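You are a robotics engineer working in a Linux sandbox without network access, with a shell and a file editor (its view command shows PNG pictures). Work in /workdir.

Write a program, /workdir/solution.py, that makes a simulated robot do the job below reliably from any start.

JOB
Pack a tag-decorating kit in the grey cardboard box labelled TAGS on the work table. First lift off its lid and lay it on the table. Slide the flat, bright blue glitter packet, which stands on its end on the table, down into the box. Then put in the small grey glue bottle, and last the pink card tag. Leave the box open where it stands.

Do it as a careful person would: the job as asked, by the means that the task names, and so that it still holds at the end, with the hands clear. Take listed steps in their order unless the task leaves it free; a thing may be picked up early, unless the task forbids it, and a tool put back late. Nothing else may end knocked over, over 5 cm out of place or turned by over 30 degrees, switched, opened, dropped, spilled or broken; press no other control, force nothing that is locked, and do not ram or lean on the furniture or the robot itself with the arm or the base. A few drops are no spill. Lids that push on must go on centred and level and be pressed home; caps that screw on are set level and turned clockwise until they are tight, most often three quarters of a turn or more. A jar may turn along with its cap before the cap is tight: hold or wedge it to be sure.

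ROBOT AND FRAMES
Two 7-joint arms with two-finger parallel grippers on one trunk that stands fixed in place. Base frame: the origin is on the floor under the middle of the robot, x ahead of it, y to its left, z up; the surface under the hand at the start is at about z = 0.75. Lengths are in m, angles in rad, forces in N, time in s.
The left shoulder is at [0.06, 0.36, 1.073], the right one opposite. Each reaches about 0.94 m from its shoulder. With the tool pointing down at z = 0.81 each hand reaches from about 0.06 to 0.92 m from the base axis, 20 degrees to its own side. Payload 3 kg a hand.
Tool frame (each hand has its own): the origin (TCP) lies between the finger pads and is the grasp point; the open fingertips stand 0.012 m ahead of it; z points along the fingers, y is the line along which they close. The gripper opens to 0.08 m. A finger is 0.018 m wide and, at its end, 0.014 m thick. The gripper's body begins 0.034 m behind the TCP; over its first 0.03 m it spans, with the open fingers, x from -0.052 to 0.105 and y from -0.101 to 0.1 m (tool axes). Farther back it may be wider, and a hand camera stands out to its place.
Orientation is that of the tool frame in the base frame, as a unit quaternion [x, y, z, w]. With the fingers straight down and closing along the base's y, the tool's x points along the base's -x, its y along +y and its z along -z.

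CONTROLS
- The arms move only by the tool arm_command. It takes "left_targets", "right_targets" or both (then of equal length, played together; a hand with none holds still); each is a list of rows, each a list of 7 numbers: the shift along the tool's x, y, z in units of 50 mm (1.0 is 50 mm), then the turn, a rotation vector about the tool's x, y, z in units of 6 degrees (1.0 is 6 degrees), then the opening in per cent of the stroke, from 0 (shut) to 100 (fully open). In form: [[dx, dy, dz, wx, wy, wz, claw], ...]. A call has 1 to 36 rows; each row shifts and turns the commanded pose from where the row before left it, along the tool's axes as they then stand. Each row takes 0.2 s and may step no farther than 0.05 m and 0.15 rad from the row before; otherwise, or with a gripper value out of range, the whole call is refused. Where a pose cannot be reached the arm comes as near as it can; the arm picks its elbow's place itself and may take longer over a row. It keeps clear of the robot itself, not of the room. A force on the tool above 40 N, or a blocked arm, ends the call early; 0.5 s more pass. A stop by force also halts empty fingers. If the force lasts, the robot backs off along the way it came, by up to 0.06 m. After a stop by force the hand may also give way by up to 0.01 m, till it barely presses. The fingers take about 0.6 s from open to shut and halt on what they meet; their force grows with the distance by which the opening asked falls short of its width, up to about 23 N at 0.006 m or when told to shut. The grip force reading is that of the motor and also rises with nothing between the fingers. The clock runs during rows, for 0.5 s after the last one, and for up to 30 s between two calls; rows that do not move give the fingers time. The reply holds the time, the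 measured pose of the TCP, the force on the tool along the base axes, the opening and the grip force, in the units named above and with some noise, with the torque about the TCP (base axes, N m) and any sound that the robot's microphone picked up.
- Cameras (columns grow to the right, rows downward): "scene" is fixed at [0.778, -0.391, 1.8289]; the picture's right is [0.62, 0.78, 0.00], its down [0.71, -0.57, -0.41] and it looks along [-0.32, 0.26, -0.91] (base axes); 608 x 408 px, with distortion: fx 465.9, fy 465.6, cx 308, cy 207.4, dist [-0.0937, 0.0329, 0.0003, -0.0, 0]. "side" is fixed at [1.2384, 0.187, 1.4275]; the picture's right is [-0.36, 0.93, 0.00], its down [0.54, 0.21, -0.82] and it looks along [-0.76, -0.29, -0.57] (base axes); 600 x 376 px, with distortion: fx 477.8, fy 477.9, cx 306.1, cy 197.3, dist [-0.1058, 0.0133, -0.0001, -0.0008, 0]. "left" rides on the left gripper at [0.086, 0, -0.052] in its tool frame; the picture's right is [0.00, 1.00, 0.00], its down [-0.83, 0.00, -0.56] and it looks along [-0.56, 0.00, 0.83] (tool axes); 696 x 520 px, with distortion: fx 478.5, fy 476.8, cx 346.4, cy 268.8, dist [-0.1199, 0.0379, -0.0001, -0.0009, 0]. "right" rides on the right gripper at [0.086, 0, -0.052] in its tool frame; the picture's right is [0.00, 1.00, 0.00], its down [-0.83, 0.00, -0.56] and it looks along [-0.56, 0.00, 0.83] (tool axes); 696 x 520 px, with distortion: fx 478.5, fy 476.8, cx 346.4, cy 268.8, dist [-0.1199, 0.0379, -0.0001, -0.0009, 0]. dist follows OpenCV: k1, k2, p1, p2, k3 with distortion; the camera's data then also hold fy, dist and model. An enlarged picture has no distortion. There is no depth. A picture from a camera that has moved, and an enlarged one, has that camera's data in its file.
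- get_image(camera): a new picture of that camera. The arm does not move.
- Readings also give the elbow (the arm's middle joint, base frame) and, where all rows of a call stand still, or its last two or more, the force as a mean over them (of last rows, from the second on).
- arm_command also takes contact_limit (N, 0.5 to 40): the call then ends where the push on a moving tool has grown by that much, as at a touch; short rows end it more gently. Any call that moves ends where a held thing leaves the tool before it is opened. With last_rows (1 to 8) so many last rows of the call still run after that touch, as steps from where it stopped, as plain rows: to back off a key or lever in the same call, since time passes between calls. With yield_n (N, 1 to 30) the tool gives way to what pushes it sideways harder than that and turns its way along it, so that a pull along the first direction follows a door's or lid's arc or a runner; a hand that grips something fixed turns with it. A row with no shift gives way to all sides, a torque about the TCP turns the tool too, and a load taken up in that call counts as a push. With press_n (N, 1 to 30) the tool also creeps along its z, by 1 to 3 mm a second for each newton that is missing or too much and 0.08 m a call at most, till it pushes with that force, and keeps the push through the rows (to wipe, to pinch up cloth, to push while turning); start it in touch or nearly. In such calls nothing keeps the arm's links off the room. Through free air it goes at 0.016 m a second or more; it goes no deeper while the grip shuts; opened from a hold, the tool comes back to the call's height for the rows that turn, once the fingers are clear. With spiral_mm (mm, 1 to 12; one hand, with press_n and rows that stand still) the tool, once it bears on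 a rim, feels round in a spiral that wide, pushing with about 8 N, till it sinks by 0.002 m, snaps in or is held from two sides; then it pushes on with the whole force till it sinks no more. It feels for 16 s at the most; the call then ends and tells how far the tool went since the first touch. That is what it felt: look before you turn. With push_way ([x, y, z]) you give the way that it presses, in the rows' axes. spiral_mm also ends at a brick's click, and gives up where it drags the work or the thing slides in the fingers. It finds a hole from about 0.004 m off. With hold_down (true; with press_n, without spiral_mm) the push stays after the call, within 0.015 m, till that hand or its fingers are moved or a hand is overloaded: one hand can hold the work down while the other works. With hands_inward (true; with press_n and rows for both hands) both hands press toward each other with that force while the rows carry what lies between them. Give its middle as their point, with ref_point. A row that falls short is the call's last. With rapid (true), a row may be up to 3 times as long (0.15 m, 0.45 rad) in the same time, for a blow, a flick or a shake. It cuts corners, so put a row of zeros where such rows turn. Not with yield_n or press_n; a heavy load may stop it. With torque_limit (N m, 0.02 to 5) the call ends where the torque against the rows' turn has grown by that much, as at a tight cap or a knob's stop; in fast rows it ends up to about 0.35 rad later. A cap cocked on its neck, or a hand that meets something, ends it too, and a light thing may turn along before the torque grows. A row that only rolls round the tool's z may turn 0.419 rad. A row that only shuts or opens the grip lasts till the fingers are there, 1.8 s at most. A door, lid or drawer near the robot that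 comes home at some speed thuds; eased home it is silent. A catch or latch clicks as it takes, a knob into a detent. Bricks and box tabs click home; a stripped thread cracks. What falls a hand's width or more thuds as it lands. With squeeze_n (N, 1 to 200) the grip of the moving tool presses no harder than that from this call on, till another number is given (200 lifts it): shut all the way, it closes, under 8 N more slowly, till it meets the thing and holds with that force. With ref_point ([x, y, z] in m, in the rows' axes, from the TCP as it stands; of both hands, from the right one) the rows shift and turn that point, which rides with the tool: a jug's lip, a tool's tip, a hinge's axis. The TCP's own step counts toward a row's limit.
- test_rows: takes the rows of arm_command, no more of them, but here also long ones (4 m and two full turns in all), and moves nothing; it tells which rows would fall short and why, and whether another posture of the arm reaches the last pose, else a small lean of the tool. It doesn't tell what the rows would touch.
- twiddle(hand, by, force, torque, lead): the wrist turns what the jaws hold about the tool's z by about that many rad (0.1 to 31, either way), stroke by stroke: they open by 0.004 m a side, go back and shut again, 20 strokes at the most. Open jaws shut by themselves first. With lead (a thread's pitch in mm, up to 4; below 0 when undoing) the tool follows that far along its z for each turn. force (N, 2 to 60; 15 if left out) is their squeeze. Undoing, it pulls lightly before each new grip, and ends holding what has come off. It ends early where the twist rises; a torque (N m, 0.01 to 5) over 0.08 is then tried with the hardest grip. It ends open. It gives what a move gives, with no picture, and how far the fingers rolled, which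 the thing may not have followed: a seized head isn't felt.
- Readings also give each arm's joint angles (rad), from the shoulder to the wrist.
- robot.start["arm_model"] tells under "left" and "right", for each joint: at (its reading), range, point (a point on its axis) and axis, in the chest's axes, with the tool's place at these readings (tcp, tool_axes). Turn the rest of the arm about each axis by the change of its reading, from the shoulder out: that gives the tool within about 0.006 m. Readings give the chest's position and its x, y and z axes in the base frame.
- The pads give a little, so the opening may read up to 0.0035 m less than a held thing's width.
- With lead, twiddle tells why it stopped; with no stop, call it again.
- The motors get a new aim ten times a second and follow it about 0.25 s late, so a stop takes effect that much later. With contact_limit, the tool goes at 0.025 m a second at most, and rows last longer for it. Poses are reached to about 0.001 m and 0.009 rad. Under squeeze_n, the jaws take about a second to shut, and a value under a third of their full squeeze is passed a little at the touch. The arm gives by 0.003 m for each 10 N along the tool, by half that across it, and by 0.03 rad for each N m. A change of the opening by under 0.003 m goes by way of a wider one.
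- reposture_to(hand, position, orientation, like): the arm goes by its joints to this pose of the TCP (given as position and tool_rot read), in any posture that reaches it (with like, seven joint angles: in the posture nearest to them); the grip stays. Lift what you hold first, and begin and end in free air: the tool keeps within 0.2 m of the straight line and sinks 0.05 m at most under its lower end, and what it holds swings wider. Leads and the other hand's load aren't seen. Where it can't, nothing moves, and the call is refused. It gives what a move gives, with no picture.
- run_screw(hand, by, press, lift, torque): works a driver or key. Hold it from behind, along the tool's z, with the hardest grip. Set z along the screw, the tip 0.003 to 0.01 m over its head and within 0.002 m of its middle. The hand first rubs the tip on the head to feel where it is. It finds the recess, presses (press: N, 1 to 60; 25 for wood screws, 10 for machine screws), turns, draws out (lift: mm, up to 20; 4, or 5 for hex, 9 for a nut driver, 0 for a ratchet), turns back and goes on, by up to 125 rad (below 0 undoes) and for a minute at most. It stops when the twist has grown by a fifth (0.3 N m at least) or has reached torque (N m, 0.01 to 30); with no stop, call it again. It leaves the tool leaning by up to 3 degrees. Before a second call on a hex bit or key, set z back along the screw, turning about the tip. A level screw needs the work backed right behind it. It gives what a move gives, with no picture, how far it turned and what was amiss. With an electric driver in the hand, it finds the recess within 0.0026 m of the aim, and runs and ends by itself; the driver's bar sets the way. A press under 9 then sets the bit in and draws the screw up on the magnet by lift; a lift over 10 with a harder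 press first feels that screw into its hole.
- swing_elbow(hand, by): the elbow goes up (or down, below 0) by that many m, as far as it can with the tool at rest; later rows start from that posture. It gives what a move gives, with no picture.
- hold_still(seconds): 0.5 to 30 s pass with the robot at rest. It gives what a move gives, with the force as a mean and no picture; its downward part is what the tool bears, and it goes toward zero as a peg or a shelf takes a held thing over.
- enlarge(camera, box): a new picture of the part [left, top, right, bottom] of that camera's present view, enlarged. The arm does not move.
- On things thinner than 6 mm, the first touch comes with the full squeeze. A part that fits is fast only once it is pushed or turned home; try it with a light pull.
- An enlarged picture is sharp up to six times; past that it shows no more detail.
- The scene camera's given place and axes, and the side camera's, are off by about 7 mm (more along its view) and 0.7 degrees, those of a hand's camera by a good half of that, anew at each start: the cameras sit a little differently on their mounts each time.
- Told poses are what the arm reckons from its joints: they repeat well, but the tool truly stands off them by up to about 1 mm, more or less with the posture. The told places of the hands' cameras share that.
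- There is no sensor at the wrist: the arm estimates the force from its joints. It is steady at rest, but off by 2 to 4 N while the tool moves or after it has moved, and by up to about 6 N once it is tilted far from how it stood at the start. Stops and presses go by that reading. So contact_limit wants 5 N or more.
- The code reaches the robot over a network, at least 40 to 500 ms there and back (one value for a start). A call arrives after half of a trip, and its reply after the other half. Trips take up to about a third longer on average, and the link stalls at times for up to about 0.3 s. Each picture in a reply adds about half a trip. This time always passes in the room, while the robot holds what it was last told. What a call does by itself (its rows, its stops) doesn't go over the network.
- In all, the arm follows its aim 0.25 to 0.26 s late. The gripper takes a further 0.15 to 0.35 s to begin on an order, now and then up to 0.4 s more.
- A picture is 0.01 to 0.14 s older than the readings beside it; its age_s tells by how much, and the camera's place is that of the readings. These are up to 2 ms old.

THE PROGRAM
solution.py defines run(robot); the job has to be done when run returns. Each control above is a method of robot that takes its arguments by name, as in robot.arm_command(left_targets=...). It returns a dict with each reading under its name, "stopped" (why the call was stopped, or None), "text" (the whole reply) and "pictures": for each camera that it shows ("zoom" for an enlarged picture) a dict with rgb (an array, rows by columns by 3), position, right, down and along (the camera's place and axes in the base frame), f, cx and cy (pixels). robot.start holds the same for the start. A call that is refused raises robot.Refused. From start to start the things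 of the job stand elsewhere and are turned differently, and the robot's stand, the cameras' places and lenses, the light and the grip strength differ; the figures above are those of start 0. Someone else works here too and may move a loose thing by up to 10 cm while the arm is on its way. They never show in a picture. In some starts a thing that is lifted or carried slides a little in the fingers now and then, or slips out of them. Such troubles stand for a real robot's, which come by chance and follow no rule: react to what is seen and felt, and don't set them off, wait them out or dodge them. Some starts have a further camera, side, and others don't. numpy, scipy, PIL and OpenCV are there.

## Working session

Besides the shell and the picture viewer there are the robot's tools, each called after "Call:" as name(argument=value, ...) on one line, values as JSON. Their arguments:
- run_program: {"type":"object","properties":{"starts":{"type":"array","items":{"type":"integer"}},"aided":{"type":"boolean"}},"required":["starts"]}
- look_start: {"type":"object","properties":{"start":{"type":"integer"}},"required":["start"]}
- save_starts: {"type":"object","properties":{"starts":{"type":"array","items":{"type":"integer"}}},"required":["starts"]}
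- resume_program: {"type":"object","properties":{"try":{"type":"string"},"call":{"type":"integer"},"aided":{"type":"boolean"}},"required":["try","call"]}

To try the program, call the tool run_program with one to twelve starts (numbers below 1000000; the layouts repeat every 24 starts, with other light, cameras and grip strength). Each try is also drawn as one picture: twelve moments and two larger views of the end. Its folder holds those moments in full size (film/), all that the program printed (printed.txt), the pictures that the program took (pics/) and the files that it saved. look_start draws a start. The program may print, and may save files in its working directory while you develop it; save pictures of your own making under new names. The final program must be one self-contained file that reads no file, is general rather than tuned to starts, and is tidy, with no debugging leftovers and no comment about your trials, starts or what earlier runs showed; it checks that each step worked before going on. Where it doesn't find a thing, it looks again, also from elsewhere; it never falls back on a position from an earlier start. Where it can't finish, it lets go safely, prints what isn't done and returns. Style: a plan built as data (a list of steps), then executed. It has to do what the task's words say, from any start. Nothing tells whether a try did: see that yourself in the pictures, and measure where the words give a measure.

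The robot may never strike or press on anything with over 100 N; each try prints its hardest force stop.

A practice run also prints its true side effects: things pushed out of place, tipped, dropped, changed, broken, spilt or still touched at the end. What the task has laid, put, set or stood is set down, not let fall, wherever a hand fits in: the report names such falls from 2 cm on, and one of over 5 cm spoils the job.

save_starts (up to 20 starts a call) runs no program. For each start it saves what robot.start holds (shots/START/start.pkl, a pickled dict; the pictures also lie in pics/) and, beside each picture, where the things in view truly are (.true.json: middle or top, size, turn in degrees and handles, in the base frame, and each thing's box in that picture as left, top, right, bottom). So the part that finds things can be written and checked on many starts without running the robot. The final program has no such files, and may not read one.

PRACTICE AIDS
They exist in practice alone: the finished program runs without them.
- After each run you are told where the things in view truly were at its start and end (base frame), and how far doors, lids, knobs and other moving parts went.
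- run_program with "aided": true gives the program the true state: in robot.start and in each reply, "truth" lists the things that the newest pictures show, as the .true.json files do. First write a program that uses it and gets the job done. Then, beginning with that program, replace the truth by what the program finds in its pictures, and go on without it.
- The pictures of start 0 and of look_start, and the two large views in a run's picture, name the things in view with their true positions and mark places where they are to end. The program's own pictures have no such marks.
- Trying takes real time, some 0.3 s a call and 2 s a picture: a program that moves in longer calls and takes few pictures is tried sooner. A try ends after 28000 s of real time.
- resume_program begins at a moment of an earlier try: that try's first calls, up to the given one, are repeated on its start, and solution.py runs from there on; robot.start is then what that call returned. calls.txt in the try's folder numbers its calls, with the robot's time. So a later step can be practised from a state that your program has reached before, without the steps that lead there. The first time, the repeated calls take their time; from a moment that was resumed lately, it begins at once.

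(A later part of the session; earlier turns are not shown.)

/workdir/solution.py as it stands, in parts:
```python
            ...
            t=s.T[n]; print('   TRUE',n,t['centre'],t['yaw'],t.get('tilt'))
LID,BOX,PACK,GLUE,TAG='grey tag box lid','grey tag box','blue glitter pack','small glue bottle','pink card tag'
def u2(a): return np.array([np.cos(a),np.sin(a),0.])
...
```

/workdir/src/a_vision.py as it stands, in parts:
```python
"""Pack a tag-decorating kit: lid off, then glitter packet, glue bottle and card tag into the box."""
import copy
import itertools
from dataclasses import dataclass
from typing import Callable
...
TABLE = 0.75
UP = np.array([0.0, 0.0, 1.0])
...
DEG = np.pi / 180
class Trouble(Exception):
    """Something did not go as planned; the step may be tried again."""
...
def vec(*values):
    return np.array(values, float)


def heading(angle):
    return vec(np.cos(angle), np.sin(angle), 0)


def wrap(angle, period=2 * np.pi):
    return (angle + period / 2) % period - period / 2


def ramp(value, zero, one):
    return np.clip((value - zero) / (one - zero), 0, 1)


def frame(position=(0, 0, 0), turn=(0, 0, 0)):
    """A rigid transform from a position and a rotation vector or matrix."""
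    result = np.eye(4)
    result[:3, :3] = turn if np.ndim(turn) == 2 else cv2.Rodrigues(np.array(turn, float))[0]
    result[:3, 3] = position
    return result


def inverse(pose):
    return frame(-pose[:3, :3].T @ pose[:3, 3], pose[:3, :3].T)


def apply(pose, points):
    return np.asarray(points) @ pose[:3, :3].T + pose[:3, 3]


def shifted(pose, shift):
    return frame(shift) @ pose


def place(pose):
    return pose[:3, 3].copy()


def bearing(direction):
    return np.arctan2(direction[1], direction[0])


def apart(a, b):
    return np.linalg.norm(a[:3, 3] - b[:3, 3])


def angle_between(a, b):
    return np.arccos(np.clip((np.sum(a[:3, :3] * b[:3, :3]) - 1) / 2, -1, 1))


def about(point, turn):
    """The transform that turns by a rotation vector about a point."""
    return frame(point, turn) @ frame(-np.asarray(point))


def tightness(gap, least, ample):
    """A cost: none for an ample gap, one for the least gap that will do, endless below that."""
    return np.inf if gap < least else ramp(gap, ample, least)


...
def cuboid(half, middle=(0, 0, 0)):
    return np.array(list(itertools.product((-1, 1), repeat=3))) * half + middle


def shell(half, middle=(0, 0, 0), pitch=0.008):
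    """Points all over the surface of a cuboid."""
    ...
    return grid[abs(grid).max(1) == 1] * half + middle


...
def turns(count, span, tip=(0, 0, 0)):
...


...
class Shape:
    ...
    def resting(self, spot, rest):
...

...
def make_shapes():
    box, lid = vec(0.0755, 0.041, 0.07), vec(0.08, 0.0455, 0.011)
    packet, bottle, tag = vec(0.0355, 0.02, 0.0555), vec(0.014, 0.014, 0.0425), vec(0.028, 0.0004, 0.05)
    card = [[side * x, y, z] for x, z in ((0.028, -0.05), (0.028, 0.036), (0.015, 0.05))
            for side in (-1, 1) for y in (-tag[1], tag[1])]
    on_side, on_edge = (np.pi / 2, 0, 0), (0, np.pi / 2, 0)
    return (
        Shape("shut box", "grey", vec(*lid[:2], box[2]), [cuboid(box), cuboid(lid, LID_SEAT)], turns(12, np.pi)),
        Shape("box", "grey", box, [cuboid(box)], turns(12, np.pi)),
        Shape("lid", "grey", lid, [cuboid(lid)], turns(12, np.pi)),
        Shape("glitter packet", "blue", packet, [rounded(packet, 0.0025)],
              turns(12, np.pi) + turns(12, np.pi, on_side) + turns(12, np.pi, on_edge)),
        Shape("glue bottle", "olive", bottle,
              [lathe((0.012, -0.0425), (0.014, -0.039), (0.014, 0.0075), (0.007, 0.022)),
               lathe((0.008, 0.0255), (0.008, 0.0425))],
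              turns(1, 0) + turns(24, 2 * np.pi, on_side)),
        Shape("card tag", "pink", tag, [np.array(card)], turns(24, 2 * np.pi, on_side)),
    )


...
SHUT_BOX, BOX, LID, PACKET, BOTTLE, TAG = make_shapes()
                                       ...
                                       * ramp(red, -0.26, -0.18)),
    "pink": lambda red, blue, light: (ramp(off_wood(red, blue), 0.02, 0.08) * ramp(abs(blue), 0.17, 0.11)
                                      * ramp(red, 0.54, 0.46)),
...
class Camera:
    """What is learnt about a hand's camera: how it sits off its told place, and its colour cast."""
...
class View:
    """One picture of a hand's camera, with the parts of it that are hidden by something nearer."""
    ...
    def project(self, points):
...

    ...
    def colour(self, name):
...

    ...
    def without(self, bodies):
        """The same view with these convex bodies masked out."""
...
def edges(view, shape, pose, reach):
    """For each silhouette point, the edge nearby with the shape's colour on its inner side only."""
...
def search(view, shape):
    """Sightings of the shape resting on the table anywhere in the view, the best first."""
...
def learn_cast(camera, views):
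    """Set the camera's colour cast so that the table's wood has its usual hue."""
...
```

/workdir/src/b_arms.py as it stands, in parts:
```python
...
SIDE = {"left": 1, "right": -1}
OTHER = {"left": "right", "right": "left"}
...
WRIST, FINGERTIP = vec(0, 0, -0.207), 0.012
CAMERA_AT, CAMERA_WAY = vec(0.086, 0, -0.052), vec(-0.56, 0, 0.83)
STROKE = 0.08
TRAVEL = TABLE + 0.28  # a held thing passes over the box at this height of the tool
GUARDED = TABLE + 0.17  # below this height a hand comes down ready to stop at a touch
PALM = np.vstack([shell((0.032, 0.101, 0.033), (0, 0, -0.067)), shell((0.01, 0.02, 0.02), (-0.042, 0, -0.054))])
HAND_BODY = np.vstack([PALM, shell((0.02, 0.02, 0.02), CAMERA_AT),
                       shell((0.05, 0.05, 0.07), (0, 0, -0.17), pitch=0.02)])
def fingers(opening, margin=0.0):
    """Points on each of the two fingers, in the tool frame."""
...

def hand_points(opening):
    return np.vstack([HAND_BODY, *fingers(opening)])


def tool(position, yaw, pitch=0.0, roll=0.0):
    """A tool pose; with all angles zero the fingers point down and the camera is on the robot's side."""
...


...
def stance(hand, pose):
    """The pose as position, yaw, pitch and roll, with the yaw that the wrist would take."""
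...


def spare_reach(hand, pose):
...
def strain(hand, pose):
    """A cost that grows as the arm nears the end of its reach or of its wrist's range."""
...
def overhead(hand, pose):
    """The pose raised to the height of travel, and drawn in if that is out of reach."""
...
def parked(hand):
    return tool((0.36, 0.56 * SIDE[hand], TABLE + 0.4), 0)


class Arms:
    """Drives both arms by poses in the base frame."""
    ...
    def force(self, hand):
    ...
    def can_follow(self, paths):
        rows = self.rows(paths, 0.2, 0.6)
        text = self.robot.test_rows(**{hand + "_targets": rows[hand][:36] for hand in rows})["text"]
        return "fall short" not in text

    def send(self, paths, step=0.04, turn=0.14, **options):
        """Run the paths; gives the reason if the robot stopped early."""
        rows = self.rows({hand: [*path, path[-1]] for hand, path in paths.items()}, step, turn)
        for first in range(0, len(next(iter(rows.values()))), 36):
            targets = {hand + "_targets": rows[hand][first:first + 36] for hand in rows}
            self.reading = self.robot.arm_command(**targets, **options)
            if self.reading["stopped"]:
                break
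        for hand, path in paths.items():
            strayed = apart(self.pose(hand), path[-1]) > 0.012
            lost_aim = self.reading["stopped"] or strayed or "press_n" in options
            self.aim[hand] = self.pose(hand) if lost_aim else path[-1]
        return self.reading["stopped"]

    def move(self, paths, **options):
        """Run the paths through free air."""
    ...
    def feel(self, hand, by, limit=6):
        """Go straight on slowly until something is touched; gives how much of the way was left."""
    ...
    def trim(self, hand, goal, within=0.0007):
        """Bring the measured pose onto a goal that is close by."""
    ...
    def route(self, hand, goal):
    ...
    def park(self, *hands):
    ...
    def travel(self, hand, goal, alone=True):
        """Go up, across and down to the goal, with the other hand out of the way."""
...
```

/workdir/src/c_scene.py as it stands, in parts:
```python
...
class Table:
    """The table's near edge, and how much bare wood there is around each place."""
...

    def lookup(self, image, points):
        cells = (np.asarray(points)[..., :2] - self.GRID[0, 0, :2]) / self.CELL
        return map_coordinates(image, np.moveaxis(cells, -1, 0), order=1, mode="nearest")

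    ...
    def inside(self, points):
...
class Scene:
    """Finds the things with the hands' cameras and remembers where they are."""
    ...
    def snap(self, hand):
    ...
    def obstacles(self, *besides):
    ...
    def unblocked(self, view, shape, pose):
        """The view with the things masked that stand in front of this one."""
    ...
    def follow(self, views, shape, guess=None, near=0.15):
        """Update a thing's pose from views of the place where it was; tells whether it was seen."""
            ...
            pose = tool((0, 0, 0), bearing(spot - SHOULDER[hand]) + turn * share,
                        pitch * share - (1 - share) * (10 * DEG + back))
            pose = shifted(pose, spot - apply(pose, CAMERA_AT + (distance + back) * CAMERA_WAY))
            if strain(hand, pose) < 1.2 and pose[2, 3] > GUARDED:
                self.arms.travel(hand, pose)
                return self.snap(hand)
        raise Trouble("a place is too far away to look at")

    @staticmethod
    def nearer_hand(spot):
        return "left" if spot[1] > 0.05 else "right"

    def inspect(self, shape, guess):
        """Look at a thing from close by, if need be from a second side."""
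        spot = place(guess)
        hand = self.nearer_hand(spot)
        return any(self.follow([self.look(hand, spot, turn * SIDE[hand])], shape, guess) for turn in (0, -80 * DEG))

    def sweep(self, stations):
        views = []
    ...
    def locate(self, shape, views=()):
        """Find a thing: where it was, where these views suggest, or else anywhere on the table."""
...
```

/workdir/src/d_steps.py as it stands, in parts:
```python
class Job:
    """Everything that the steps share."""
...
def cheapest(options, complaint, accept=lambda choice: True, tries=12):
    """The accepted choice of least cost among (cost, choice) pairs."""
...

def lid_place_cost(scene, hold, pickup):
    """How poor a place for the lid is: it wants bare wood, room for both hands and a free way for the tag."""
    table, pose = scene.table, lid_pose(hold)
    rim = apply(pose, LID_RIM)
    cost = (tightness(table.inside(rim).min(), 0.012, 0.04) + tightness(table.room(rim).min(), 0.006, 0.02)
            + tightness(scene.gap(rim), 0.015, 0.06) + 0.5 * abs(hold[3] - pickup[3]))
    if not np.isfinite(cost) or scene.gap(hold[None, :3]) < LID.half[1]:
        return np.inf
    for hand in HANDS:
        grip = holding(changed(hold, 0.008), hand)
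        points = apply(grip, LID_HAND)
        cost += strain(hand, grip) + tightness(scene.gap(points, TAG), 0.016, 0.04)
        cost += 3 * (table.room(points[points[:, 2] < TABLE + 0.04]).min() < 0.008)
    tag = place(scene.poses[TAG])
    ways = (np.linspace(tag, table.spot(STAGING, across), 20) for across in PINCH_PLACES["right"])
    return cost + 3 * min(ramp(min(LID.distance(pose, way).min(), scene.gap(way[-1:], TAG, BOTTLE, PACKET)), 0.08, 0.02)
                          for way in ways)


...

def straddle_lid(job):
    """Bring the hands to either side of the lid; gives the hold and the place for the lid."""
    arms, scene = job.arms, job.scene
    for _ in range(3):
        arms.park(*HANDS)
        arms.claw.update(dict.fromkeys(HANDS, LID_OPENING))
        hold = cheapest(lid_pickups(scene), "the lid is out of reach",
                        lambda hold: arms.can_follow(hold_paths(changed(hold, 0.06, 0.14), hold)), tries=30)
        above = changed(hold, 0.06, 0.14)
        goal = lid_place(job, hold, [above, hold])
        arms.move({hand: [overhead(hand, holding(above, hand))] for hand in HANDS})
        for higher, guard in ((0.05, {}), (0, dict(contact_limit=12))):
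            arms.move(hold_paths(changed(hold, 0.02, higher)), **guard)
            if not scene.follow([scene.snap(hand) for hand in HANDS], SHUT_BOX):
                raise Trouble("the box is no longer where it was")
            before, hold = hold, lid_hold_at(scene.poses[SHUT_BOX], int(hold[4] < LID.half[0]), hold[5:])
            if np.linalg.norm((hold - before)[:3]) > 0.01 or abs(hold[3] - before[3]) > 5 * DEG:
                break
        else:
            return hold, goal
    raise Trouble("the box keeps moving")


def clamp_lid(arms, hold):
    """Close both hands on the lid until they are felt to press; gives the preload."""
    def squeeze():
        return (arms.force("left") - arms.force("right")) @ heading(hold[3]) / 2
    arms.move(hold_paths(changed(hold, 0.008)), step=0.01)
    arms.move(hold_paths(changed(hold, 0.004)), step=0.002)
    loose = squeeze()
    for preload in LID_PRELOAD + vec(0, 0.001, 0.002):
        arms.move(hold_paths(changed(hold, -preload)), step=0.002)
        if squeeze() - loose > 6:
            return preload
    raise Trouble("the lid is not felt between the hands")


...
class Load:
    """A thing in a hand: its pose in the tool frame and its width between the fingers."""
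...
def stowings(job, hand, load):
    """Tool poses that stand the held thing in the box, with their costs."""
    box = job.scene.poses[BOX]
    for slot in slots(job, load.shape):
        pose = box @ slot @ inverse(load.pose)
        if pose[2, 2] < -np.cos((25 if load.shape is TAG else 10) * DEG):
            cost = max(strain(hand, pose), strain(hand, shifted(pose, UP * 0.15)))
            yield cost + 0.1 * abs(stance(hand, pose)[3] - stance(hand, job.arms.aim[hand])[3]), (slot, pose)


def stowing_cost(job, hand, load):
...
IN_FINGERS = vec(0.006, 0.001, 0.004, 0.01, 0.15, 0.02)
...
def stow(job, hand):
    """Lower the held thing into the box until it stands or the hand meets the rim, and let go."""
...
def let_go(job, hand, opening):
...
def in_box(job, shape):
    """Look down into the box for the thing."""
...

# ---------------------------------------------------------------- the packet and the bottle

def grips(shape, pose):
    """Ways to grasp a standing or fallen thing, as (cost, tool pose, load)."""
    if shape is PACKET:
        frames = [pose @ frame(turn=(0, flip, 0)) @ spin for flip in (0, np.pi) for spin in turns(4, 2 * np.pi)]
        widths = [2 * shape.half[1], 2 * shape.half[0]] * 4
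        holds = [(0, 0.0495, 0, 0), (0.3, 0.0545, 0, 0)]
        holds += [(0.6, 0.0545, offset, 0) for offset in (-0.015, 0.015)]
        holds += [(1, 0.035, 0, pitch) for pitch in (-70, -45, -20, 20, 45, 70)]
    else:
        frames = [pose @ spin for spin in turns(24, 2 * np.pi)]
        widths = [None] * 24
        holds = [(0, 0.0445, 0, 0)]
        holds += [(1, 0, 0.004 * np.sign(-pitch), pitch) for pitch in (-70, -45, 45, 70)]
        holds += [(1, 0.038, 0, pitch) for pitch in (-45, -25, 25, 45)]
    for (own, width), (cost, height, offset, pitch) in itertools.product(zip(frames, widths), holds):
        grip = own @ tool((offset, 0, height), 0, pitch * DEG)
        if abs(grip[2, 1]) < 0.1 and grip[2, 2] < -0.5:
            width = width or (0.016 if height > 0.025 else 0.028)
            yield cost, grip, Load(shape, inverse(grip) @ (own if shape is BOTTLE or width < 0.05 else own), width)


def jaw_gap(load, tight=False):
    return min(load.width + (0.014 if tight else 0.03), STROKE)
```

```bash
cd /workdir && python3 - <<'E'
s=open('src/d_steps.py').read()
s=s[:s.index("# ---------------------------------------------------------------- the packet and the bottle")]
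s=s.replace('''        if pose[2, 2] < -np.cos((25 if load.shape is TAG else 10) * DEG):''','''        if abs(load.pose[1, 1]) > 0.9 and pose[2, 2] < -np.cos((25 if load.shape is TAG else 10) * DEG):''')
s+='''# ---------------------------------------------------------------- the packet and the bottle
# Each hold is a cost, the height and sideways offset of the grasp on the thing, and the hand's pitch to its axis.
# The slanted holds stand a fallen thing up or draw it away from a neighbour.

HOLDS = {
    PACKET: [(0, 0.0495, 0, 0), (0.3, 0.0545, 0, 0), (0.6, 0.0545, 0.015, 0), (0.6, 0.0545, -0.015, 0)]
            + [(1, 0.035, 0, pitch) for pitch in (-70, -45, -20, 20, 45, 70)],
    BOTTLE: [(0, 0.0445, 0, 0)] + [(1, 0.038, 0, pitch) for pitch in (-45, -25, 25, 45)]
            + [(1, -0.002, -0.005 * np.sign(pitch), pitch) for pitch in (-70, -45, 45, 70)],
}
HOVER = 0.042


@dataclass(eq=False)
class Grasp:
    hand: str
    pose: np.ndarray
    opening: float
    load: Load

    @property
    def hover(self):
        return self.pose @ frame((0, 0, -HOVER))


def grips(shape, pose):
    """Tool poses that grasp the thing with the jaws closing level, as (cost, pose, load)."""
    spins = turns(24, 2 * np.pi) if shape is BOTTLE else turns(4, 2 * np.pi) + turns(4, 2 * np.pi, (np.pi, 0, 0))
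    for spin, (cost, height, offset, pitch) in itertools.product(spins, HOLDS[shape]):
        grip = pose @ spin @ tool((offset, 0, height), 0, pitch * DEG)
        if abs(grip[2, 1]) < 0.1 and grip[2, 2] < -0.5:
            if shape is BOTTLE:
                yield cost, grip, Load(shape, inverse(grip) @ pose @ spin, 0.016 if height > 0.025 else 0.028)
            else:
                yield cost, grip, Load(shape, inverse(grip) @ pose, 2 * abs(spin[:3, 1]) @ shape.half)


def grasps(job, shape):
    """Grasps with their costs; one that cannot put the thing straight into the box costs more."""
    scene = job.scene
    pose = scene.poses[shape]
    for cost, grip, load in grips(shape, pose):
        cost += tightness(shape.distance(pose, apply(grip, HAND_BODY)).min(), 0.003, 0.006)
        for hand in HANDS:
            effort = cost + max(strain(hand, grip), strain(hand, grip @ frame((0, 0, -HOVER))))
            if not np.isfinite(effort):
                continue
            effort += min(stowing_cost(job, hand, load), 4) + 0.1 * angle_between(grip, job.arms.aim[hand])
            for penalty, slack in ((0, 0.03), (0.3, 0.014)):
                grasp = Grasp(hand, grip, min(load.width + slack, STROKE), load)
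                points = np.vstack([apply(at, hand_points(grasp.opening)) for at in (grip, grasp.hover)])
                room = tightness(scene.gap(points, shape, TAG), 0.003, 0.015)
                yield effort + penalty + room + tightness(points[:, 2].min() - TABLE, 0.0005, 0.003), grasp


def fetch(job, shape):
    """Pick the thing up; gives the hand that has it."""
    arms, scene = job.arms, job.scene

    def leads_on(grasp):
        onward = min(stowing_cost(job, grasp.hand, grasp.load),
                     min((cost for cost, _ in rests(job, grasp.hand, grasp.load)), default=np.inf))
        arms.park(OTHER[grasp.hand])
        return np.isfinite(onward) and arms.can_follow({grasp.hand: arms.route(grasp.hand, grasp.hover) + [grasp.pose]})

    for _ in range(4):
        grasp = cheapest(grasps(job, shape), f"the {shape.name} cannot be grasped where it is", leads_on, tries=24)
        hand, before = grasp.hand, scene.poses[shape]
        arms.claw[hand] = grasp.opening
        arms.travel(hand, grasp.hover)
        if not scene.follow([scene.snap(hand)], shape):
            scene.locate(shape)
        elif apart(before, scene.poses[shape]) < 0.005 and angle_between(before, scene.poses[shape]) < 5 * DEG:
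            break
    else:
        raise Trouble(f"the {shape.name} keeps moving")
    grasp.pose = scene.poses[shape] @ inverse(before) @ grasp.pose
    arms.trim(hand, grasp.hover)
    if arms.feel(hand, HOVER * grasp.pose[:3, 2], limit=8) > 0.005:
        raise Trouble(f"the fingers met something on their way to the {shape.name}")
    arms.grip(hand, 0)
    if abs(arms.opening(hand) + 0.0015 - grasp.load.width) > 0.005:
        let_go(job, hand, grasp.opening)
        raise Trouble(f"the fingers did not close on the {shape.name}")
    arms.load[hand] = grasp.load
    del scene.poses[shape]
    arms.shift(hand, UP * 0.03, step=0.01)
    return hand


def rests(job, hand, load):
    """Places and tool poses for standing the held thing on the table, with their costs."""
    scene, table = job.scene, job.scene.table
    here, box = place(job.arms.aim[hand]), place(scene.poses[BOX])

    def spot_cost(spot):
        handy = min(sum(tightness(spare_reach(h, tool(at + 0.12 * UP, 0)), 0.02, 0.08) for at in (spot, box))
                    for h in HANDS)
        gap = min([shape.distance(pose, spot) for shape, pose in scene.obstacles(load.shape)])
        return (tightness(table.room(spot[None])[0], 0.05, 0.08) + tightness(gap, 0.06, 0.14) + min(handy, 3)
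                + tightness(table.inside(spot), 0.06, 0.12) + tightness(spare_reach(hand, tool(spot, 0)), 0, 0.15)
                + np.linalg.norm(spot - here))

    spots = [table.spot(inside, across) for inside in np.arange(0.08, 0.3, 0.04) for across in np.arange(-0.56, 0.45, 0.04)]
    tips = [(50 * DEG * side + flip, 0, 0) for side in ((-1, 1) if load.shape is TAG else (0,)) for flip in (0, np.pi)]
    points = hand_points(min(load.width + 0.02, STROKE))
    for cost, spot in sorted(((spot_cost(spot), spot) for spot in spots), key=lambda pair: pair[0])[:20]:
        for turn in (turn for tip in tips for turn in turns(12, 2 * np.pi, tip)):
            rest = load.shape.resting(spot, turn)
            pose = rest @ inverse(load.pose)
            if pose[2, 2] < -0.3 and np.isfinite(cost + strain(hand, pose)):
                body = apply(pose, points)
                room = min(scene.gap(body, load.shape), body[:, 2].min() - TABLE)
                yield cost + strain(hand, pose) + tightness(room, 0.006, 0.03), rest


def set_down(job, hand):
    """Stand the held thing on a free spot of the table."""
    arms, scene = job.arms, job.scene
    load = arms.load[hand]

    def over(rest, height):
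        return shifted(rest @ inverse(load.pose), UP * height)
    arms.park(OTHER[hand])
    rest = cheapest(rests(job, hand, load), f"there is no place to set the {load.shape.name} down",
                    lambda rest: arms.can_follow({hand: arms.route(hand, over(rest, 0))}), tries=30)
    arms.travel(hand, over(rest, 0.04))
    if load.shape is not TAG:
        see_load(job, hand, scene.snap(hand))
        arms.move({hand: [over(rest, 0.015)]}, step=0.01, turn=0.06)
    arms.feel(hand, -UP * (arms.pose(hand)[2, 3] - over(rest, -0.004)[2, 3]), limit=5)
    let_go(job, hand, load.width + 0.02)
    scene.poses[load.shape] = rest


def pack(job, shape):
    if shape not in job.scene.poses:
        job.scene.locate(shape)
    for _ in range(3):
        hand = fetch(job, shape)
        if np.isfinite(stowing_cost(job, hand, job.arms.load[hand])):
            return stow(job, hand)
        set_down(job, hand)
        job.scene.locate(shape)
    raise Trouble(f"no grasp brings the {shape.name} to the box")


# ---------------------------------------------------------------- the tag
# It lies too flat to be gripped and would buckle between the jaws, so the fingertips slide it until one end
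# juts over the table's edge, where it is pinched by its faces.

STAGING, BRINK = 0.062, 0.015  # the tag's middle from the edge: before the last stroke, and after it
PINCH_PLACES = {"right": (0.05, 0.1, 0.15, 0.2), "left": (-0.05, -0.1, -0.15, -0.2)}
TAG_RIM = shell((TAG.half[0], 0, TAG.half[2]), pitch=0.02)
DRAG_CELL = 4


@dataclass(eq=False)
class Stroke:
    hand: str
    press: np.ndarray
    opening: float
    middle: np.ndarray
    shift: np.ndarray
    turn: float

    def motion(self, share):
        return shifted(about(self.middle, UP * self.turn * share), self.shift * share)


def tag_skew(scene):
    return wrap(bearing(scene.poses[TAG][:3, 2]) - scene.table.inward, np.pi)


def drag_tolls(scene, points):
    """What it costs, by the metre, to slide the tag through these places."""
    room = np.min([scene.table.room(points), scene.table.inside(points) + 0.025]
                  + [shape.distance(pose, points) - 0.015 * (shape is BOX) for shape, pose in scene.obstacles(TAG)], 0)
    return 1 + 6 * ramp(room, 0.085, 0.035) + 60 * ramp(room, 0.035, 0.025)


def drag_costs(scene, goal):
    """A function that gives the cost of the best way from a place to the goal."""
    grid = Table.GRID[::DRAG_CELL, ::DRAG_CELL]
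    toll = drag_tolls(scene, grid) * DRAG_CELL * Table.CELL
    distance = np.linalg.norm(grid - goal, axis=-1)
    cost = np.where(distance < 0.015, distance, 1e3)
    for _ in range(120):
        for way in itertools.product((-1, 0, 1), repeat=2):
            cost = np.minimum(cost, np.roll(cost, way, (0, 1)) + toll * np.hypot(*way))
    return lambda point: scene.table.lookup(cost, point[None], DRAG_CELL)[0]


def pinch_path(hand, middle, axis):
    """From over the table, round its edge and onto the end of a tag that lies along this bearing."""
    yaw = axis - SIDE[hand] * np.pi / 2
    end = vec(*middle[:2], TABLE) - TAG.half[2] * heading(axis)
    grip = tool(end, yaw, 0, -SIDE[hand] * 60 * DEG) @ frame((0, 0, 0.003))
    back = shifted(grip, -0.03 * heading(axis))
    return [tool((*(end + 0.1 * heading(axis))[:2], TRAVEL), yaw), shifted(back, UP * 0.12), back, grip]


def pinched_tag(reverse=False):
    return Load(TAG, frame((0, 0, TAG.half[2] + 0.001), (0, np.pi * reverse, 0)), 0.001)


def can_pinch(job, hand, middle, axis):
    job.arms.park(OTHER[hand])
    path = pinch_path(hand, middle, axis)
    return job.arms.can_follow({hand: job.arms.route(hand, path[0]) + path[1:]})


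def pinch_place(job):
    """The hand that is to pinch the tag, and where along the edge."""
    scene, table = job.scene, job.scene.table
    to_tag = drag_costs(scene, vec(*place(scene.poses[TAG])[:2], TABLE))
    options = []
    for hand, across in ((hand, across) for hand in HANDS for across in PINCH_PLACES[hand]):
        way = np.linspace(table.spot(STAGING, across), table.spot(BRINK, across), 5)
        cost = to_tag(way[0]) + tightness(scene.gap(way, TAG), 0.04, 0.11) + 0.3 * stowing_cost(job, hand, pinched_tag())
        options.append((cost, (hand, across)))
    return cheapest(options, "there is no free stretch of the table's edge",
                    lambda choice: can_pinch(job, choice[0], table.spot(BRINK, choice[1]), table.inward))


def tag_moves(scene, across):
    """Shifts and turns that bring the tag nearer to the edge, the best first."""
    table, skew = scene.table, tag_skew(scene)
    middle, staging = vec(*place(scene.poses[TAG])[:2], TABLE), table.spot(STAGING, across)
    to_goal = drag_costs(scene, staging)
    shifts = [length * heading(way) for length in (0.04, 0.08, 0.12) for way in np.arange(0, 360, 15) * DEG]
    shifts += [np.zeros(3)] + [staging - middle] * int(np.linalg.norm(staging - middle) < 0.14)
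    moves = []
    for shift, turn in itertools.product(shifts, (-skew, -skew / 2, 0) if abs(skew) > 8 * DEG else (0,)):
        passage = drag_tolls(scene, np.linspace(middle, middle + shift, 8)).mean() * np.linalg.norm(shift)
        if turn or np.linalg.norm(shift) > 0.01:
            moves.append((to_goal(middle + shift) + 0.5 * passage + 0.3 * abs(skew + turn), shift, turn))
    aside = abs((middle - staging) @ heading(table.inward + np.pi / 2))
    if abs(skew) < 15 * DEG and aside < 0.025 and table.inside(middle) < 0.13:
        moves.append((-1, (BRINK - table.inside(middle)) * heading(table.inward), 0))
    return [move[1:] for move in sorted(moves, key=lambda move: move[0])]


def strokes(job, shift, turn):
    """Ways to make this move with the fingertips, with their costs. Only spread fingers can turn the tag."""
    scene, table = job.scene, job.scene.table
    tag = scene.poses[TAG]
    middle, axis = vec(*place(tag)[:2], TABLE), bearing(tag[:3, 2])
    shares = np.linspace(0, 1, 6)
    presses = [(0, 0.068, 0, axis + side * np.pi / 2) for side in (-1, 1)]
    if not turn:
        presses += [(0.1 + 5 * abs(offset) + 0.1 * abs(np.sin(yaw)), 0.016, offset, axis + yaw)
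                    for offset in (0, -0.012, 0.012, -0.022, 0.022) for yaw in np.arange(0, 360, 30) * DEG]
    for cost, opening, offset, yaw in presses:
        press = tool(middle + offset * heading(axis) + FINGERTIP * UP, yaw)
        motions = [Stroke(None, press, opening, middle, shift, turn).motion(share) for share in shares]
        rims = [apply(motion @ tag, TAG_RIM) for motion in motions]
        rooms = [min(scene.gap(rim, TAG), table.room(rim).min()) for rim in rims]
        if min(rooms) < min(rooms[0] - 0.001, 0.008):
            return
        poses = [motion @ press for motion in motions]
        tips = apply(poses[-1], np.vstack(fingers(opening))[[0, 2, 6, 8, 63, 65, 69, 71]])
        cost += tightness(table.inside(tips).min(), 0.003, 0.015)
        cost += tightness(min(scene.gap(apply(pose, hand_points(opening)), TAG) for pose in poses), 0.005, 0.025)
        for hand in HANDS if np.isfinite(cost) else ():
            effort = max(strain(hand, pose) for pose in poses) + 0.2 * min(apart(job.arms.aim[hand], press), 0.5)
            if abs(stance(hand, poses[-1])[3] - stance(hand, press)[3] - turn) < 0.1:
                yield cost + 0.5 * effort, Stroke(hand, press, opening, middle, shift, turn)


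def next_stroke(job, across):
    for shift, turn in tag_moves(job.scene, across)[:80]:
        cost, stroke = min(strokes(job, shift, turn), key=lambda option: option[0], default=(np.inf, None))
        if np.isfinite(cost):
            return stroke
    raise Trouble("the tag cannot be slid from where it is")


def drag(job, stroke):
    """Press the fingertips on the tag and make the stroke, unless the tag turns out to lie elsewhere."""
    arms, scene, hand = job.arms, job.scene, stroke.hand
    before = scene.poses[TAG]
    arms.claw[hand] = stroke.opening
    arms.travel(hand, shifted(stroke.press, UP * 0.025))
    if not scene.follow([scene.snap(hand)], TAG):
        return scene.locate(TAG)
    if apart(before, scene.poses[TAG]) > 0.005 or angle_between(before, scene.poses[TAG]) > 5 * DEG:
        return
    press = scene.poses[TAG] @ inverse(before) @ stroke.press
    arms.trim(hand, shifted(press, UP * 0.02), within=0.001)
    if not 0.001 < arms.feel(hand, -UP * 0.026, limit=5) < 0.014:
        raise Trouble("the fingertips did not come down on the tag")
    press[2, 3] = arms.pose(hand)[2, 3]
    count = int(max(np.linalg.norm(stroke.shift) / 0.0045, abs(stroke.turn) / 0.038)) + 2
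    path = [press] * 3 + [stroke.motion(share) @ press for share in np.linspace(0, 1, count)]
    arms.send({hand: path}, step=0.006, turn=0.05, press_n=10)
    moved = arms.pose(hand) @ inverse(press) @ scene.poses[TAG]
    scene.poses[TAG] = TAG.resting(place(moved), frame(turn=UP * (bearing(moved[:3, 2]) - bearing(before[:3, 2]))) @ before)
    arms.move({hand: [shifted(arms.aim[hand], UP * height) for height in (0.004, 0.008, 0.1)]}, step=0.025)
    if not scene.follow([scene.snap(hand)], TAG):
        scene.locate(TAG)


def slide_to_edge(job):
    """Slide the tag until it juts over the edge; gives the hand that is to pinch it."""
    scene, table = job.scene, job.scene.table
    hand, across = pinch_place(job)
    for _ in range(16):
        middle, skew = place(scene.poses[TAG]), tag_skew(scene)
        jutting = BRINK - 0.005 < table.inside(middle) < BRINK + 0.006
        if jutting and abs(skew) < 18 * DEG and can_pinch(job, hand, middle, table.inward + skew):
            return hand
        drag(job, next_stroke(job, across))
    raise Trouble("the tag does not get to the table's edge")


def pinch(job, hand):
    """Take the jutting end of the tag between the pads and lift it off the table."""
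    arms, scene = job.arms, job.scene
    before = scene.poses[TAG]
    axis = scene.table.inward + tag_skew(scene)
    entry, above, back, grip = pinch_path(hand, place(before), axis)
    arms.claw[hand] = 0.032
    arms.travel(hand, entry)
    arms.move({hand: [above, shifted(back, UP * 0.06)]}, step=0.03)
    if not scene.follow([scene.snap(hand)], TAG) or apart(before, scene.poses[TAG]) > 0.008:
        arms.move({hand: [above, entry]})
        raise Trouble("the tag is no longer at the edge")
    arms.move({hand: [back]}, contact_limit=12)
    arms.trim(hand, back)
    arms.move({hand: [grip]}, contact_limit=12)
    arms.grip(hand, 0, squeeze_n=4)
    for height in (0.01, 0.025, 0.05, 0.09):  # the jaws close further as the tag swings into line with them
        arms.send({hand: [shifted(grip, height * (UP + 0.05 * heading(axis)))]}, step=0.005)
    arms.grip(hand, 0, squeeze_n=200)
    arms.load[hand] = pinched_tag(reverse=before[:3, 2] @ heading(axis) < 0)
    del scene.poses[TAG]
    arms.move({hand: [shifted(grip, 0.15 * UP + 0.08 * heading(axis)), entry]}, step=0.03, turn=0.1)


def show_tag(job, hand):
    """Let the other hand's camera measure how the tag hangs; the hand's own camera sees only its edge."""
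    arms, scene, other = job.arms, job.scene, OTHER[hand]
    x, y, _ = place(scene.poses[BOX])
    grip = tool((np.clip(x, scene.table.edge + 0.12, 0.6), np.clip(y, -0.25, 0.25), TRAVEL + 0.01), 0)
    arms.travel(hand, grip)
    for turn in (0, 25 * DEG):
        viewer = tool((0, 0, 0), -SIDE[other] * (np.pi / 2 - turn), -36 * DEG)
        viewer = shifted(viewer, apply(grip, (0, 0, 0.05)) - apply(viewer, CAMERA_AT + 0.34 * CAMERA_WAY))
        arms.travel(other, viewer, alone=False)
        view = scene.snap(other).without(apply(arms.pose(hand), body) for body in (PALM, *fingers(0, 0.003)))
        if see_load(job, hand, view):
            return
    arms.load[hand] = None
    raise Trouble("the tag is not in the fingers")


def pack_tag(job):
    job.scene.locate(TAG)
    hand = slide_to_edge(job)
    pinch(job, hand)
    show_tag(job, hand)
    stow(job, hand)


# ---------------------------------------------------------------- the plan

@dataclass
class Step:
    title: str
    act: Callable
    check: Callable
    tries: int = 4


PLAN = [
    Step("find the things on the table", survey, surveyed, tries=3),
    Step("lay the lid on the table", lay_lid, lid_lies),
    Step("slide the glitter packet into the box", lambda job: pack(job, PACKET), lambda job: in_box(job, PACKET)),
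    Step("put the glue bottle into the box", lambda job: pack(job, BOTTLE), lambda job: in_box(job, BOTTLE)),
    Step("put the card tag into the box", pack_tag, lambda job: in_box(job, TAG), tries=5),
]


def free_hands(job):
    """Set down whatever is still held, and raise both hands clear of the things."""
    arms = job.arms
    for hand in HANDS:
        load = arms.load[hand]
        if load and (load.shape is TAG or arms.opening(hand) > 0.004):
            set_down(job, hand)
        arms.load[hand] = None
    for hand in HANDS:
        if arms.aim[hand][2, 3] < GUARDED:
            arms.send({hand: [overhead(hand, arms.aim[hand])]}, step=0.02)
        arms.claw[hand] = STROKE


def attempt(robot, job, action):
    """Run an action; gives its result, or None if it met trouble."""
    try:
        return action(job)
    except (Trouble, robot.Refused) as trouble:
        print("Trouble:", trouble)
        return None


def carry_out(robot, job, step):
    for _ in range(step.tries):
        attempt(robot, job, step.act)
        attempt(robot, job, free_hands)
        if attempt(robot, job, step.check):
            return True
    return False


def run(robot):
    job = Job(robot)
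    for index, step in enumerate(PLAN):
        if not carry_out(robot, job, step):
            print("Not done:", "; ".join(left.title for left in PLAN[index:]))
            break
        print("Done:", step.title)
    attempt(robot, job, free_hands)
    attempt(robot, job, lambda job: job.arms.park(*HANDS))
'''
open('src/d_steps.py','w').write(s)
s=open('src/c_scene.py').read()
s=s.replace('''    def lookup(self, image, points):
        cells = (np.asarray(points)[..., :2] - self.GRID[0, 0, :2]) / self.CELL''','''    def lookup(self, image, points, stride=1):
        cells = (np.asarray(points)[..., :2] - self.GRID[0, 0, :2]) / (self.CELL * stride)''')
s=s.replace('''    @staticmethod
    def nearer_hand(spot):
        return "left" if spot[1] > 0.05 else "right"
''','''    def nearer_hand(self, spot):
        hand = "left" if spot[1] > 0.05 else "right"
        return OTHER[hand] if self.arms.load[hand] else hand
''')
open('src/c_scene.py','w').write(s)
s=open('src/b_arms.py').read()
s=s.replace("tool((0.36, 0.56 * SIDE[hand], TABLE + 0.4), 0)","tool((0.5, 0.6 * SIDE[hand], TABLE + 0.42), 0)")
s=s.replace("def hand_points(opening):","@functools.lru_cache(maxsize=None)\ndef hand_points(opening):")
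open('src/b_arms.py','w').write(s)
s=open('src/a_vision.py').read()
s=s.replace("import itertools\n","import functools\nimport itertools\n",1)
s=s.replace('''    "pink": lambda''','''    "pale": lambda red, blue, light: ramp(blue - red, 0.2, 0.12) * ramp(light, 3.6, 4.0),
    "pink": lambda''')
open('src/a_vision.py','w').write(s)
E
cat > dev/hook.py <<'E'


# ======== development hook (not part of the final program)
import time as _time, pickle as _pickle, traceback as _tb
np.set_printoptions(precision=3, suppress=True, linewidth=200)
_J = {}
_LOG = open('log.txt', 'w')
def _say(*a):
    j = _J.get('job'); print(f"[{j.arms.reading['time'] if j else 0:6.1f} c{_J.get('n',0)}]", *a, file=_LOG, flush=True)
def _fmt(p): return f"{place(p)*1000 if True else 0}".replace('\n','') + f" x{np.degrees(bearing(p[:3,0])):.1f} z{p[:3,2].round(2)}"
_NAMES = {'shut box':'grey tag box lid','box':'grey tag box','lid':'grey tag box lid','glitter packet':'blue glitter pack','glue bottle':'small glue bottle','card tag':'pink card tag'}
def _true(shape):
    t = _J.get('truth', {}).get(_NAMES[shape.name]); return '' if not t else f"TRUE {np.array(t['centre'])*1000} {t['yaw']} tilt {t.get('tilt')}"
class _Robot:
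    def __init__(s, r): s.r = r; s.start = r.start; s.Refused = r.Refused
    def __getattr__(s, name):
        def call(**k):
            out = getattr(s.r, name)(**k); _J['n'] = _J.get('n', 0) + 1
            for t in out.get('truth') or []: _J.setdefault('truth', {})[t['name']] = t
            if name == 'test_rows' and 'fall short' in out['text']: _say('   test:', out['text'][:260].replace('\n', ' '))
            if name == 'arm_command':
                for w in ('thud', 'click', 'crack', 'sound'):
                    if w in out['text']: _say('   SOUND', out['text'][max(0, out['text'].index(w)-60):][:160].replace('\n', ' ')); break
            return out
        return call
_send = Arms.send
def _send2(self, paths, step=0.04, turn=0.14, **o):
    r = _send(self, paths, step, turn, **o)
    for h, p in paths.items():
        s = stance(h, self.pose(h))
        _say(f"  {h[0]} {(s[:3]*1000).round(1)} {np.degrees(s[3:]).round(1)} err {((place(self.pose(h))-place(p[-1]))*1000).round(1)} {np.degrees(angle_between(self.pose(h),p[-1])):.1f} F {self.force(h)} op {self.opening(h)}", o or '', (r or '')[:110])
    return r
Arms.send = _send2
_fit = fit
def fit(views, shape, pose, *a, **k):
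    s = _fit(views, shape, pose, *a, **k); _J['last'] = s; return s
_follow = Scene.follow
def _follow2(self, views, shape, guess=None, near=0.15):
    g = self.poses[shape] if guess is None else guess
    ok = _follow(self, views, shape, guess, near); p = self.poses[shape] if ok else g
    vs = [self.unblocked(v, shape, p) for v in views]; s = _fit(vs, shape, p, reaches=(3,))
    _say(f"follow {shape.name} {ok} m{s.match:.2f} s{s.seen:.2f} {(place(p)*1000).round(1)} x{np.degrees(bearing(p[:3,0])):.1f} up{p[2,2]:.0f} moved {apart(p,g)*1000:.1f}", _true(shape))
    if not ok or s.match < 0.8: _draw(vs[0], shape, p, 'weak')
    return ok
Scene.follow = _follow2
def _draw(v, sh, pose, tag):
    im = np.ascontiguousarray((v.rgb[:, :, ::-1] * (0.6 + 0.4 * v.open[..., None])).astype('u1'))
    p, m, n, f, fr = edges(v, sh, pose, 3)
    for a, b, c in zip(v.project(apply(pose, p)), f, fr):
        if c: cv2.circle(im, tuple(int(x) for x in a.round()), 1, (0, 255, 0) if b else (0, 0, 255), -1)
    cv2.imwrite(f"dbg_{_J['n']:03d}_{tag}_{sh.name.split()[-1]}.jpg", im)
_see = see_load
def see_load(job, hand, view):
    ok = _see(job, hand, view); l = job.arms.load[hand]; w = job.arms.pose(hand) @ l.pose; s = _fit([view], l.shape, w, IN_FINGERS*1e-3, reaches=(3,))
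    _say(f"load {l.shape.name} {ok} m{s.match:.2f} s{s.seen:.2f} in hand {(place(l.pose)*1000).round(1)} lean {np.degrees(np.arcsin(l.pose[:2,2])).round(1)} world {(place(w)*1000).round(1)}", _true(l.shape))
    _draw(view, l.shape, w, 'load'); return ok
_shown = shown_inside
def shown_inside(view, shape, mouth):
    c = view.colour("pale" if shape is BOTTLE else shape.colour); ok = _shown(view, shape, mouth)
    _say('inside', shape.name, ok, int(((c > 0.5) & mouth).sum()), _true(shape), _true(BOX))
    np.savez_compressed(f"in_{_J['n']:03d}_{shape.name.split()[-1]}.npz", rgb=view.rgb.astype('u1'), mouth=mouth, cast=view.camera.cast); return ok
def _wrap(name, show=lambda r: ''):
    f = globals()[name]
    def g(*a, **k):
        t = _time.process_time(); _say('>', name)
        try: r = f(*a, **k)
        except Trouble as e: _say('! Trouble in', name, str(e)[:200]); raise
        _say('<', name, show(r), f'cpu {_time.process_time()-t:.1f}'); return r
    globals()[name] = g
_h = lambda h: np.append((h[:3]*1000).round(), [np.degrees(h[3]).round(), h[4]*1000, *np.degrees(h[5:])])
_wrap('straddle_lid', lambda r: (_h(r[0]), _h(r[1]))); _wrap('lid_place', _h); _wrap('clamp_lid', str)
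for _n in ('fetch', 'pinch_place', 'slide_to_edge'): _wrap(_n, str)
for _n in ('set_down', 'stow', 'pinch', 'show_tag'): _wrap(_n)
_wrap('next_stroke', lambda s: f"{s.hand} op {s.opening} shift {(s.shift*1000).round()} turn {np.degrees(s.turn):.0f}")
_attempt = attempt
def attempt(robot, job, action):
    _J['job'] = job
    def act(job):
        try: return action(job)
        except (Trouble, robot.Refused) as e: _say('TROUBLE', str(e)[:300]); raise
    r = _attempt(robot, job, act)
    if action is survey and job.scene.table: _say('edge', job.scene.table.edge, np.degrees(job.scene.table.inward), [(c.mount*1000).round(1) for c in job.scene.cameras.values()]); cv2.imwrite('room.jpg', np.uint8(np.clip(job.scene.table.rooms*2500, 0, 255)))
    return r
_run = run
def run(robot):
    import io, contextlib
    buf = io.StringIO(); t = _time.time()
    try:
        with contextlib.redirect_stdout(buf): _run(_Robot(robot))
    except Exception: _say(_tb.format_exc()); print(_tb.format_exc()[-700:])
    lines = buf.getvalue().splitlines()
    print(sum(l.startswith('Done') for l in lines), 'done;', ' | '.join(l[:110] for l in lines if not l.startswith('Done')), f"calls {_J['n']} sim {_J['job'].arms.reading['time']} real {_time.time()-t:.0f}")
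E
cat > build.sh <<'E'
#!/bin/bash
cd /workdir; cat src/a_vision.py src/b_arms.py src/c_scene.py src/d_steps.py > dev/sol.py
if [ "$1" = final ]; then cp dev/sol.py solution.py; else cat dev/sol.py dev/hook.py $1 > solution.py; fi
python3 -m py_compile solution.py; wc -l dev/sol.py
E
chmod +x build.sh; ./build.sh; cat > dev/t7.py <<'E'
import sys,pickle,time; sys.path.insert(0,'/workdir/dev')
from sol import *
np.set_printoptions(precision=3,suppress=True,linewidth=200)
NM={SHUT_BOX:'grey tag box lid',PACKET:'blue glitter pack',BOTTLE:'small glue bottle',TAG:'pink card tag'}
ims=[]
for st in range(24,36):
    D=pickle.load(open(f'/workdir/runs/012_start{st}/data.pkl','rb')); cams={h:Camera() for h in HANDS}
    for d in D: d['v']=View(d['P'],cams[d['hand']]).without(apply(frame(*d['pose']),f) for f in fingers(d['opening'],0.005))
    for h in HANDS: learn_cast(cams[h],[d['v'] for d in D if d['hand']==h and d['tag']=='survey'])
    tr={t['name']:t for t in D[-1]['truth']}
    for h,sh in (('right',SHUT_BOX),('left',TAG)):
        vs=[d['v'] for d in D if d['hand']==h and d['tag']=='cal']
        fit(vs,sh,search(vs[1],sh)[0].pose,camera=cams[h],reaches=(20,12,8,5,3,3))
    poses={sh:sh.resting(tr[n]['centre'],frame(turn=UP*np.radians(tr[n]['yaw']))@sh.rests[0]) for sh,n in NM.items()}
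    t=time.time(); T=Table([d['v'] for d in D],[apply(p,cuboid(s.half+0.008)) for s,p in poses.items()])
    print(st,round(T.edge,4),round(tr['work table']['top'][0]-0.42,3),np.degrees(T.inward).round(2),round(time.time()-t,1))
    im=np.uint8(np.clip(T.rooms*2500+60*(T.rooms>0),0,255)); im[T.inside(T.GRID)<0]//=2; ims.append(im[::-1,::-1])
    pickle.dump((T,tr),open(f'/workdir/dev/table{st-24}.pkl','wb'))
cv2.imwrite('/workdir/pics/a.png',cv2.resize(np.vstack([np.hstack(ims[i*3:i*3+3]) for i in range(4)]),None,fx=0.7,fy=0.7))
E
python3 dev/t7.py
```

```text
1528 dev/sol.py
24 0.356 0.36 0.0 1.0
25 0.405 0.41 0.0 0.9
26 0.406 0.41 0.0 0.8
27 0.407 0.41 0.25 1.0
28 0.407 0.41 0.0 0.8
29 0.406 0.41 0.0 0.8
30 0.408 0.41 0.0 0.8
31 0.459 0.46 -0.25 0.9
32 0.455 0.46 -0.5 0.8
33 0.357 0.36 0.25 0.9
34 0.359 0.36 0.0 0.9
35 0.407 0.41 0.0 0.9
```

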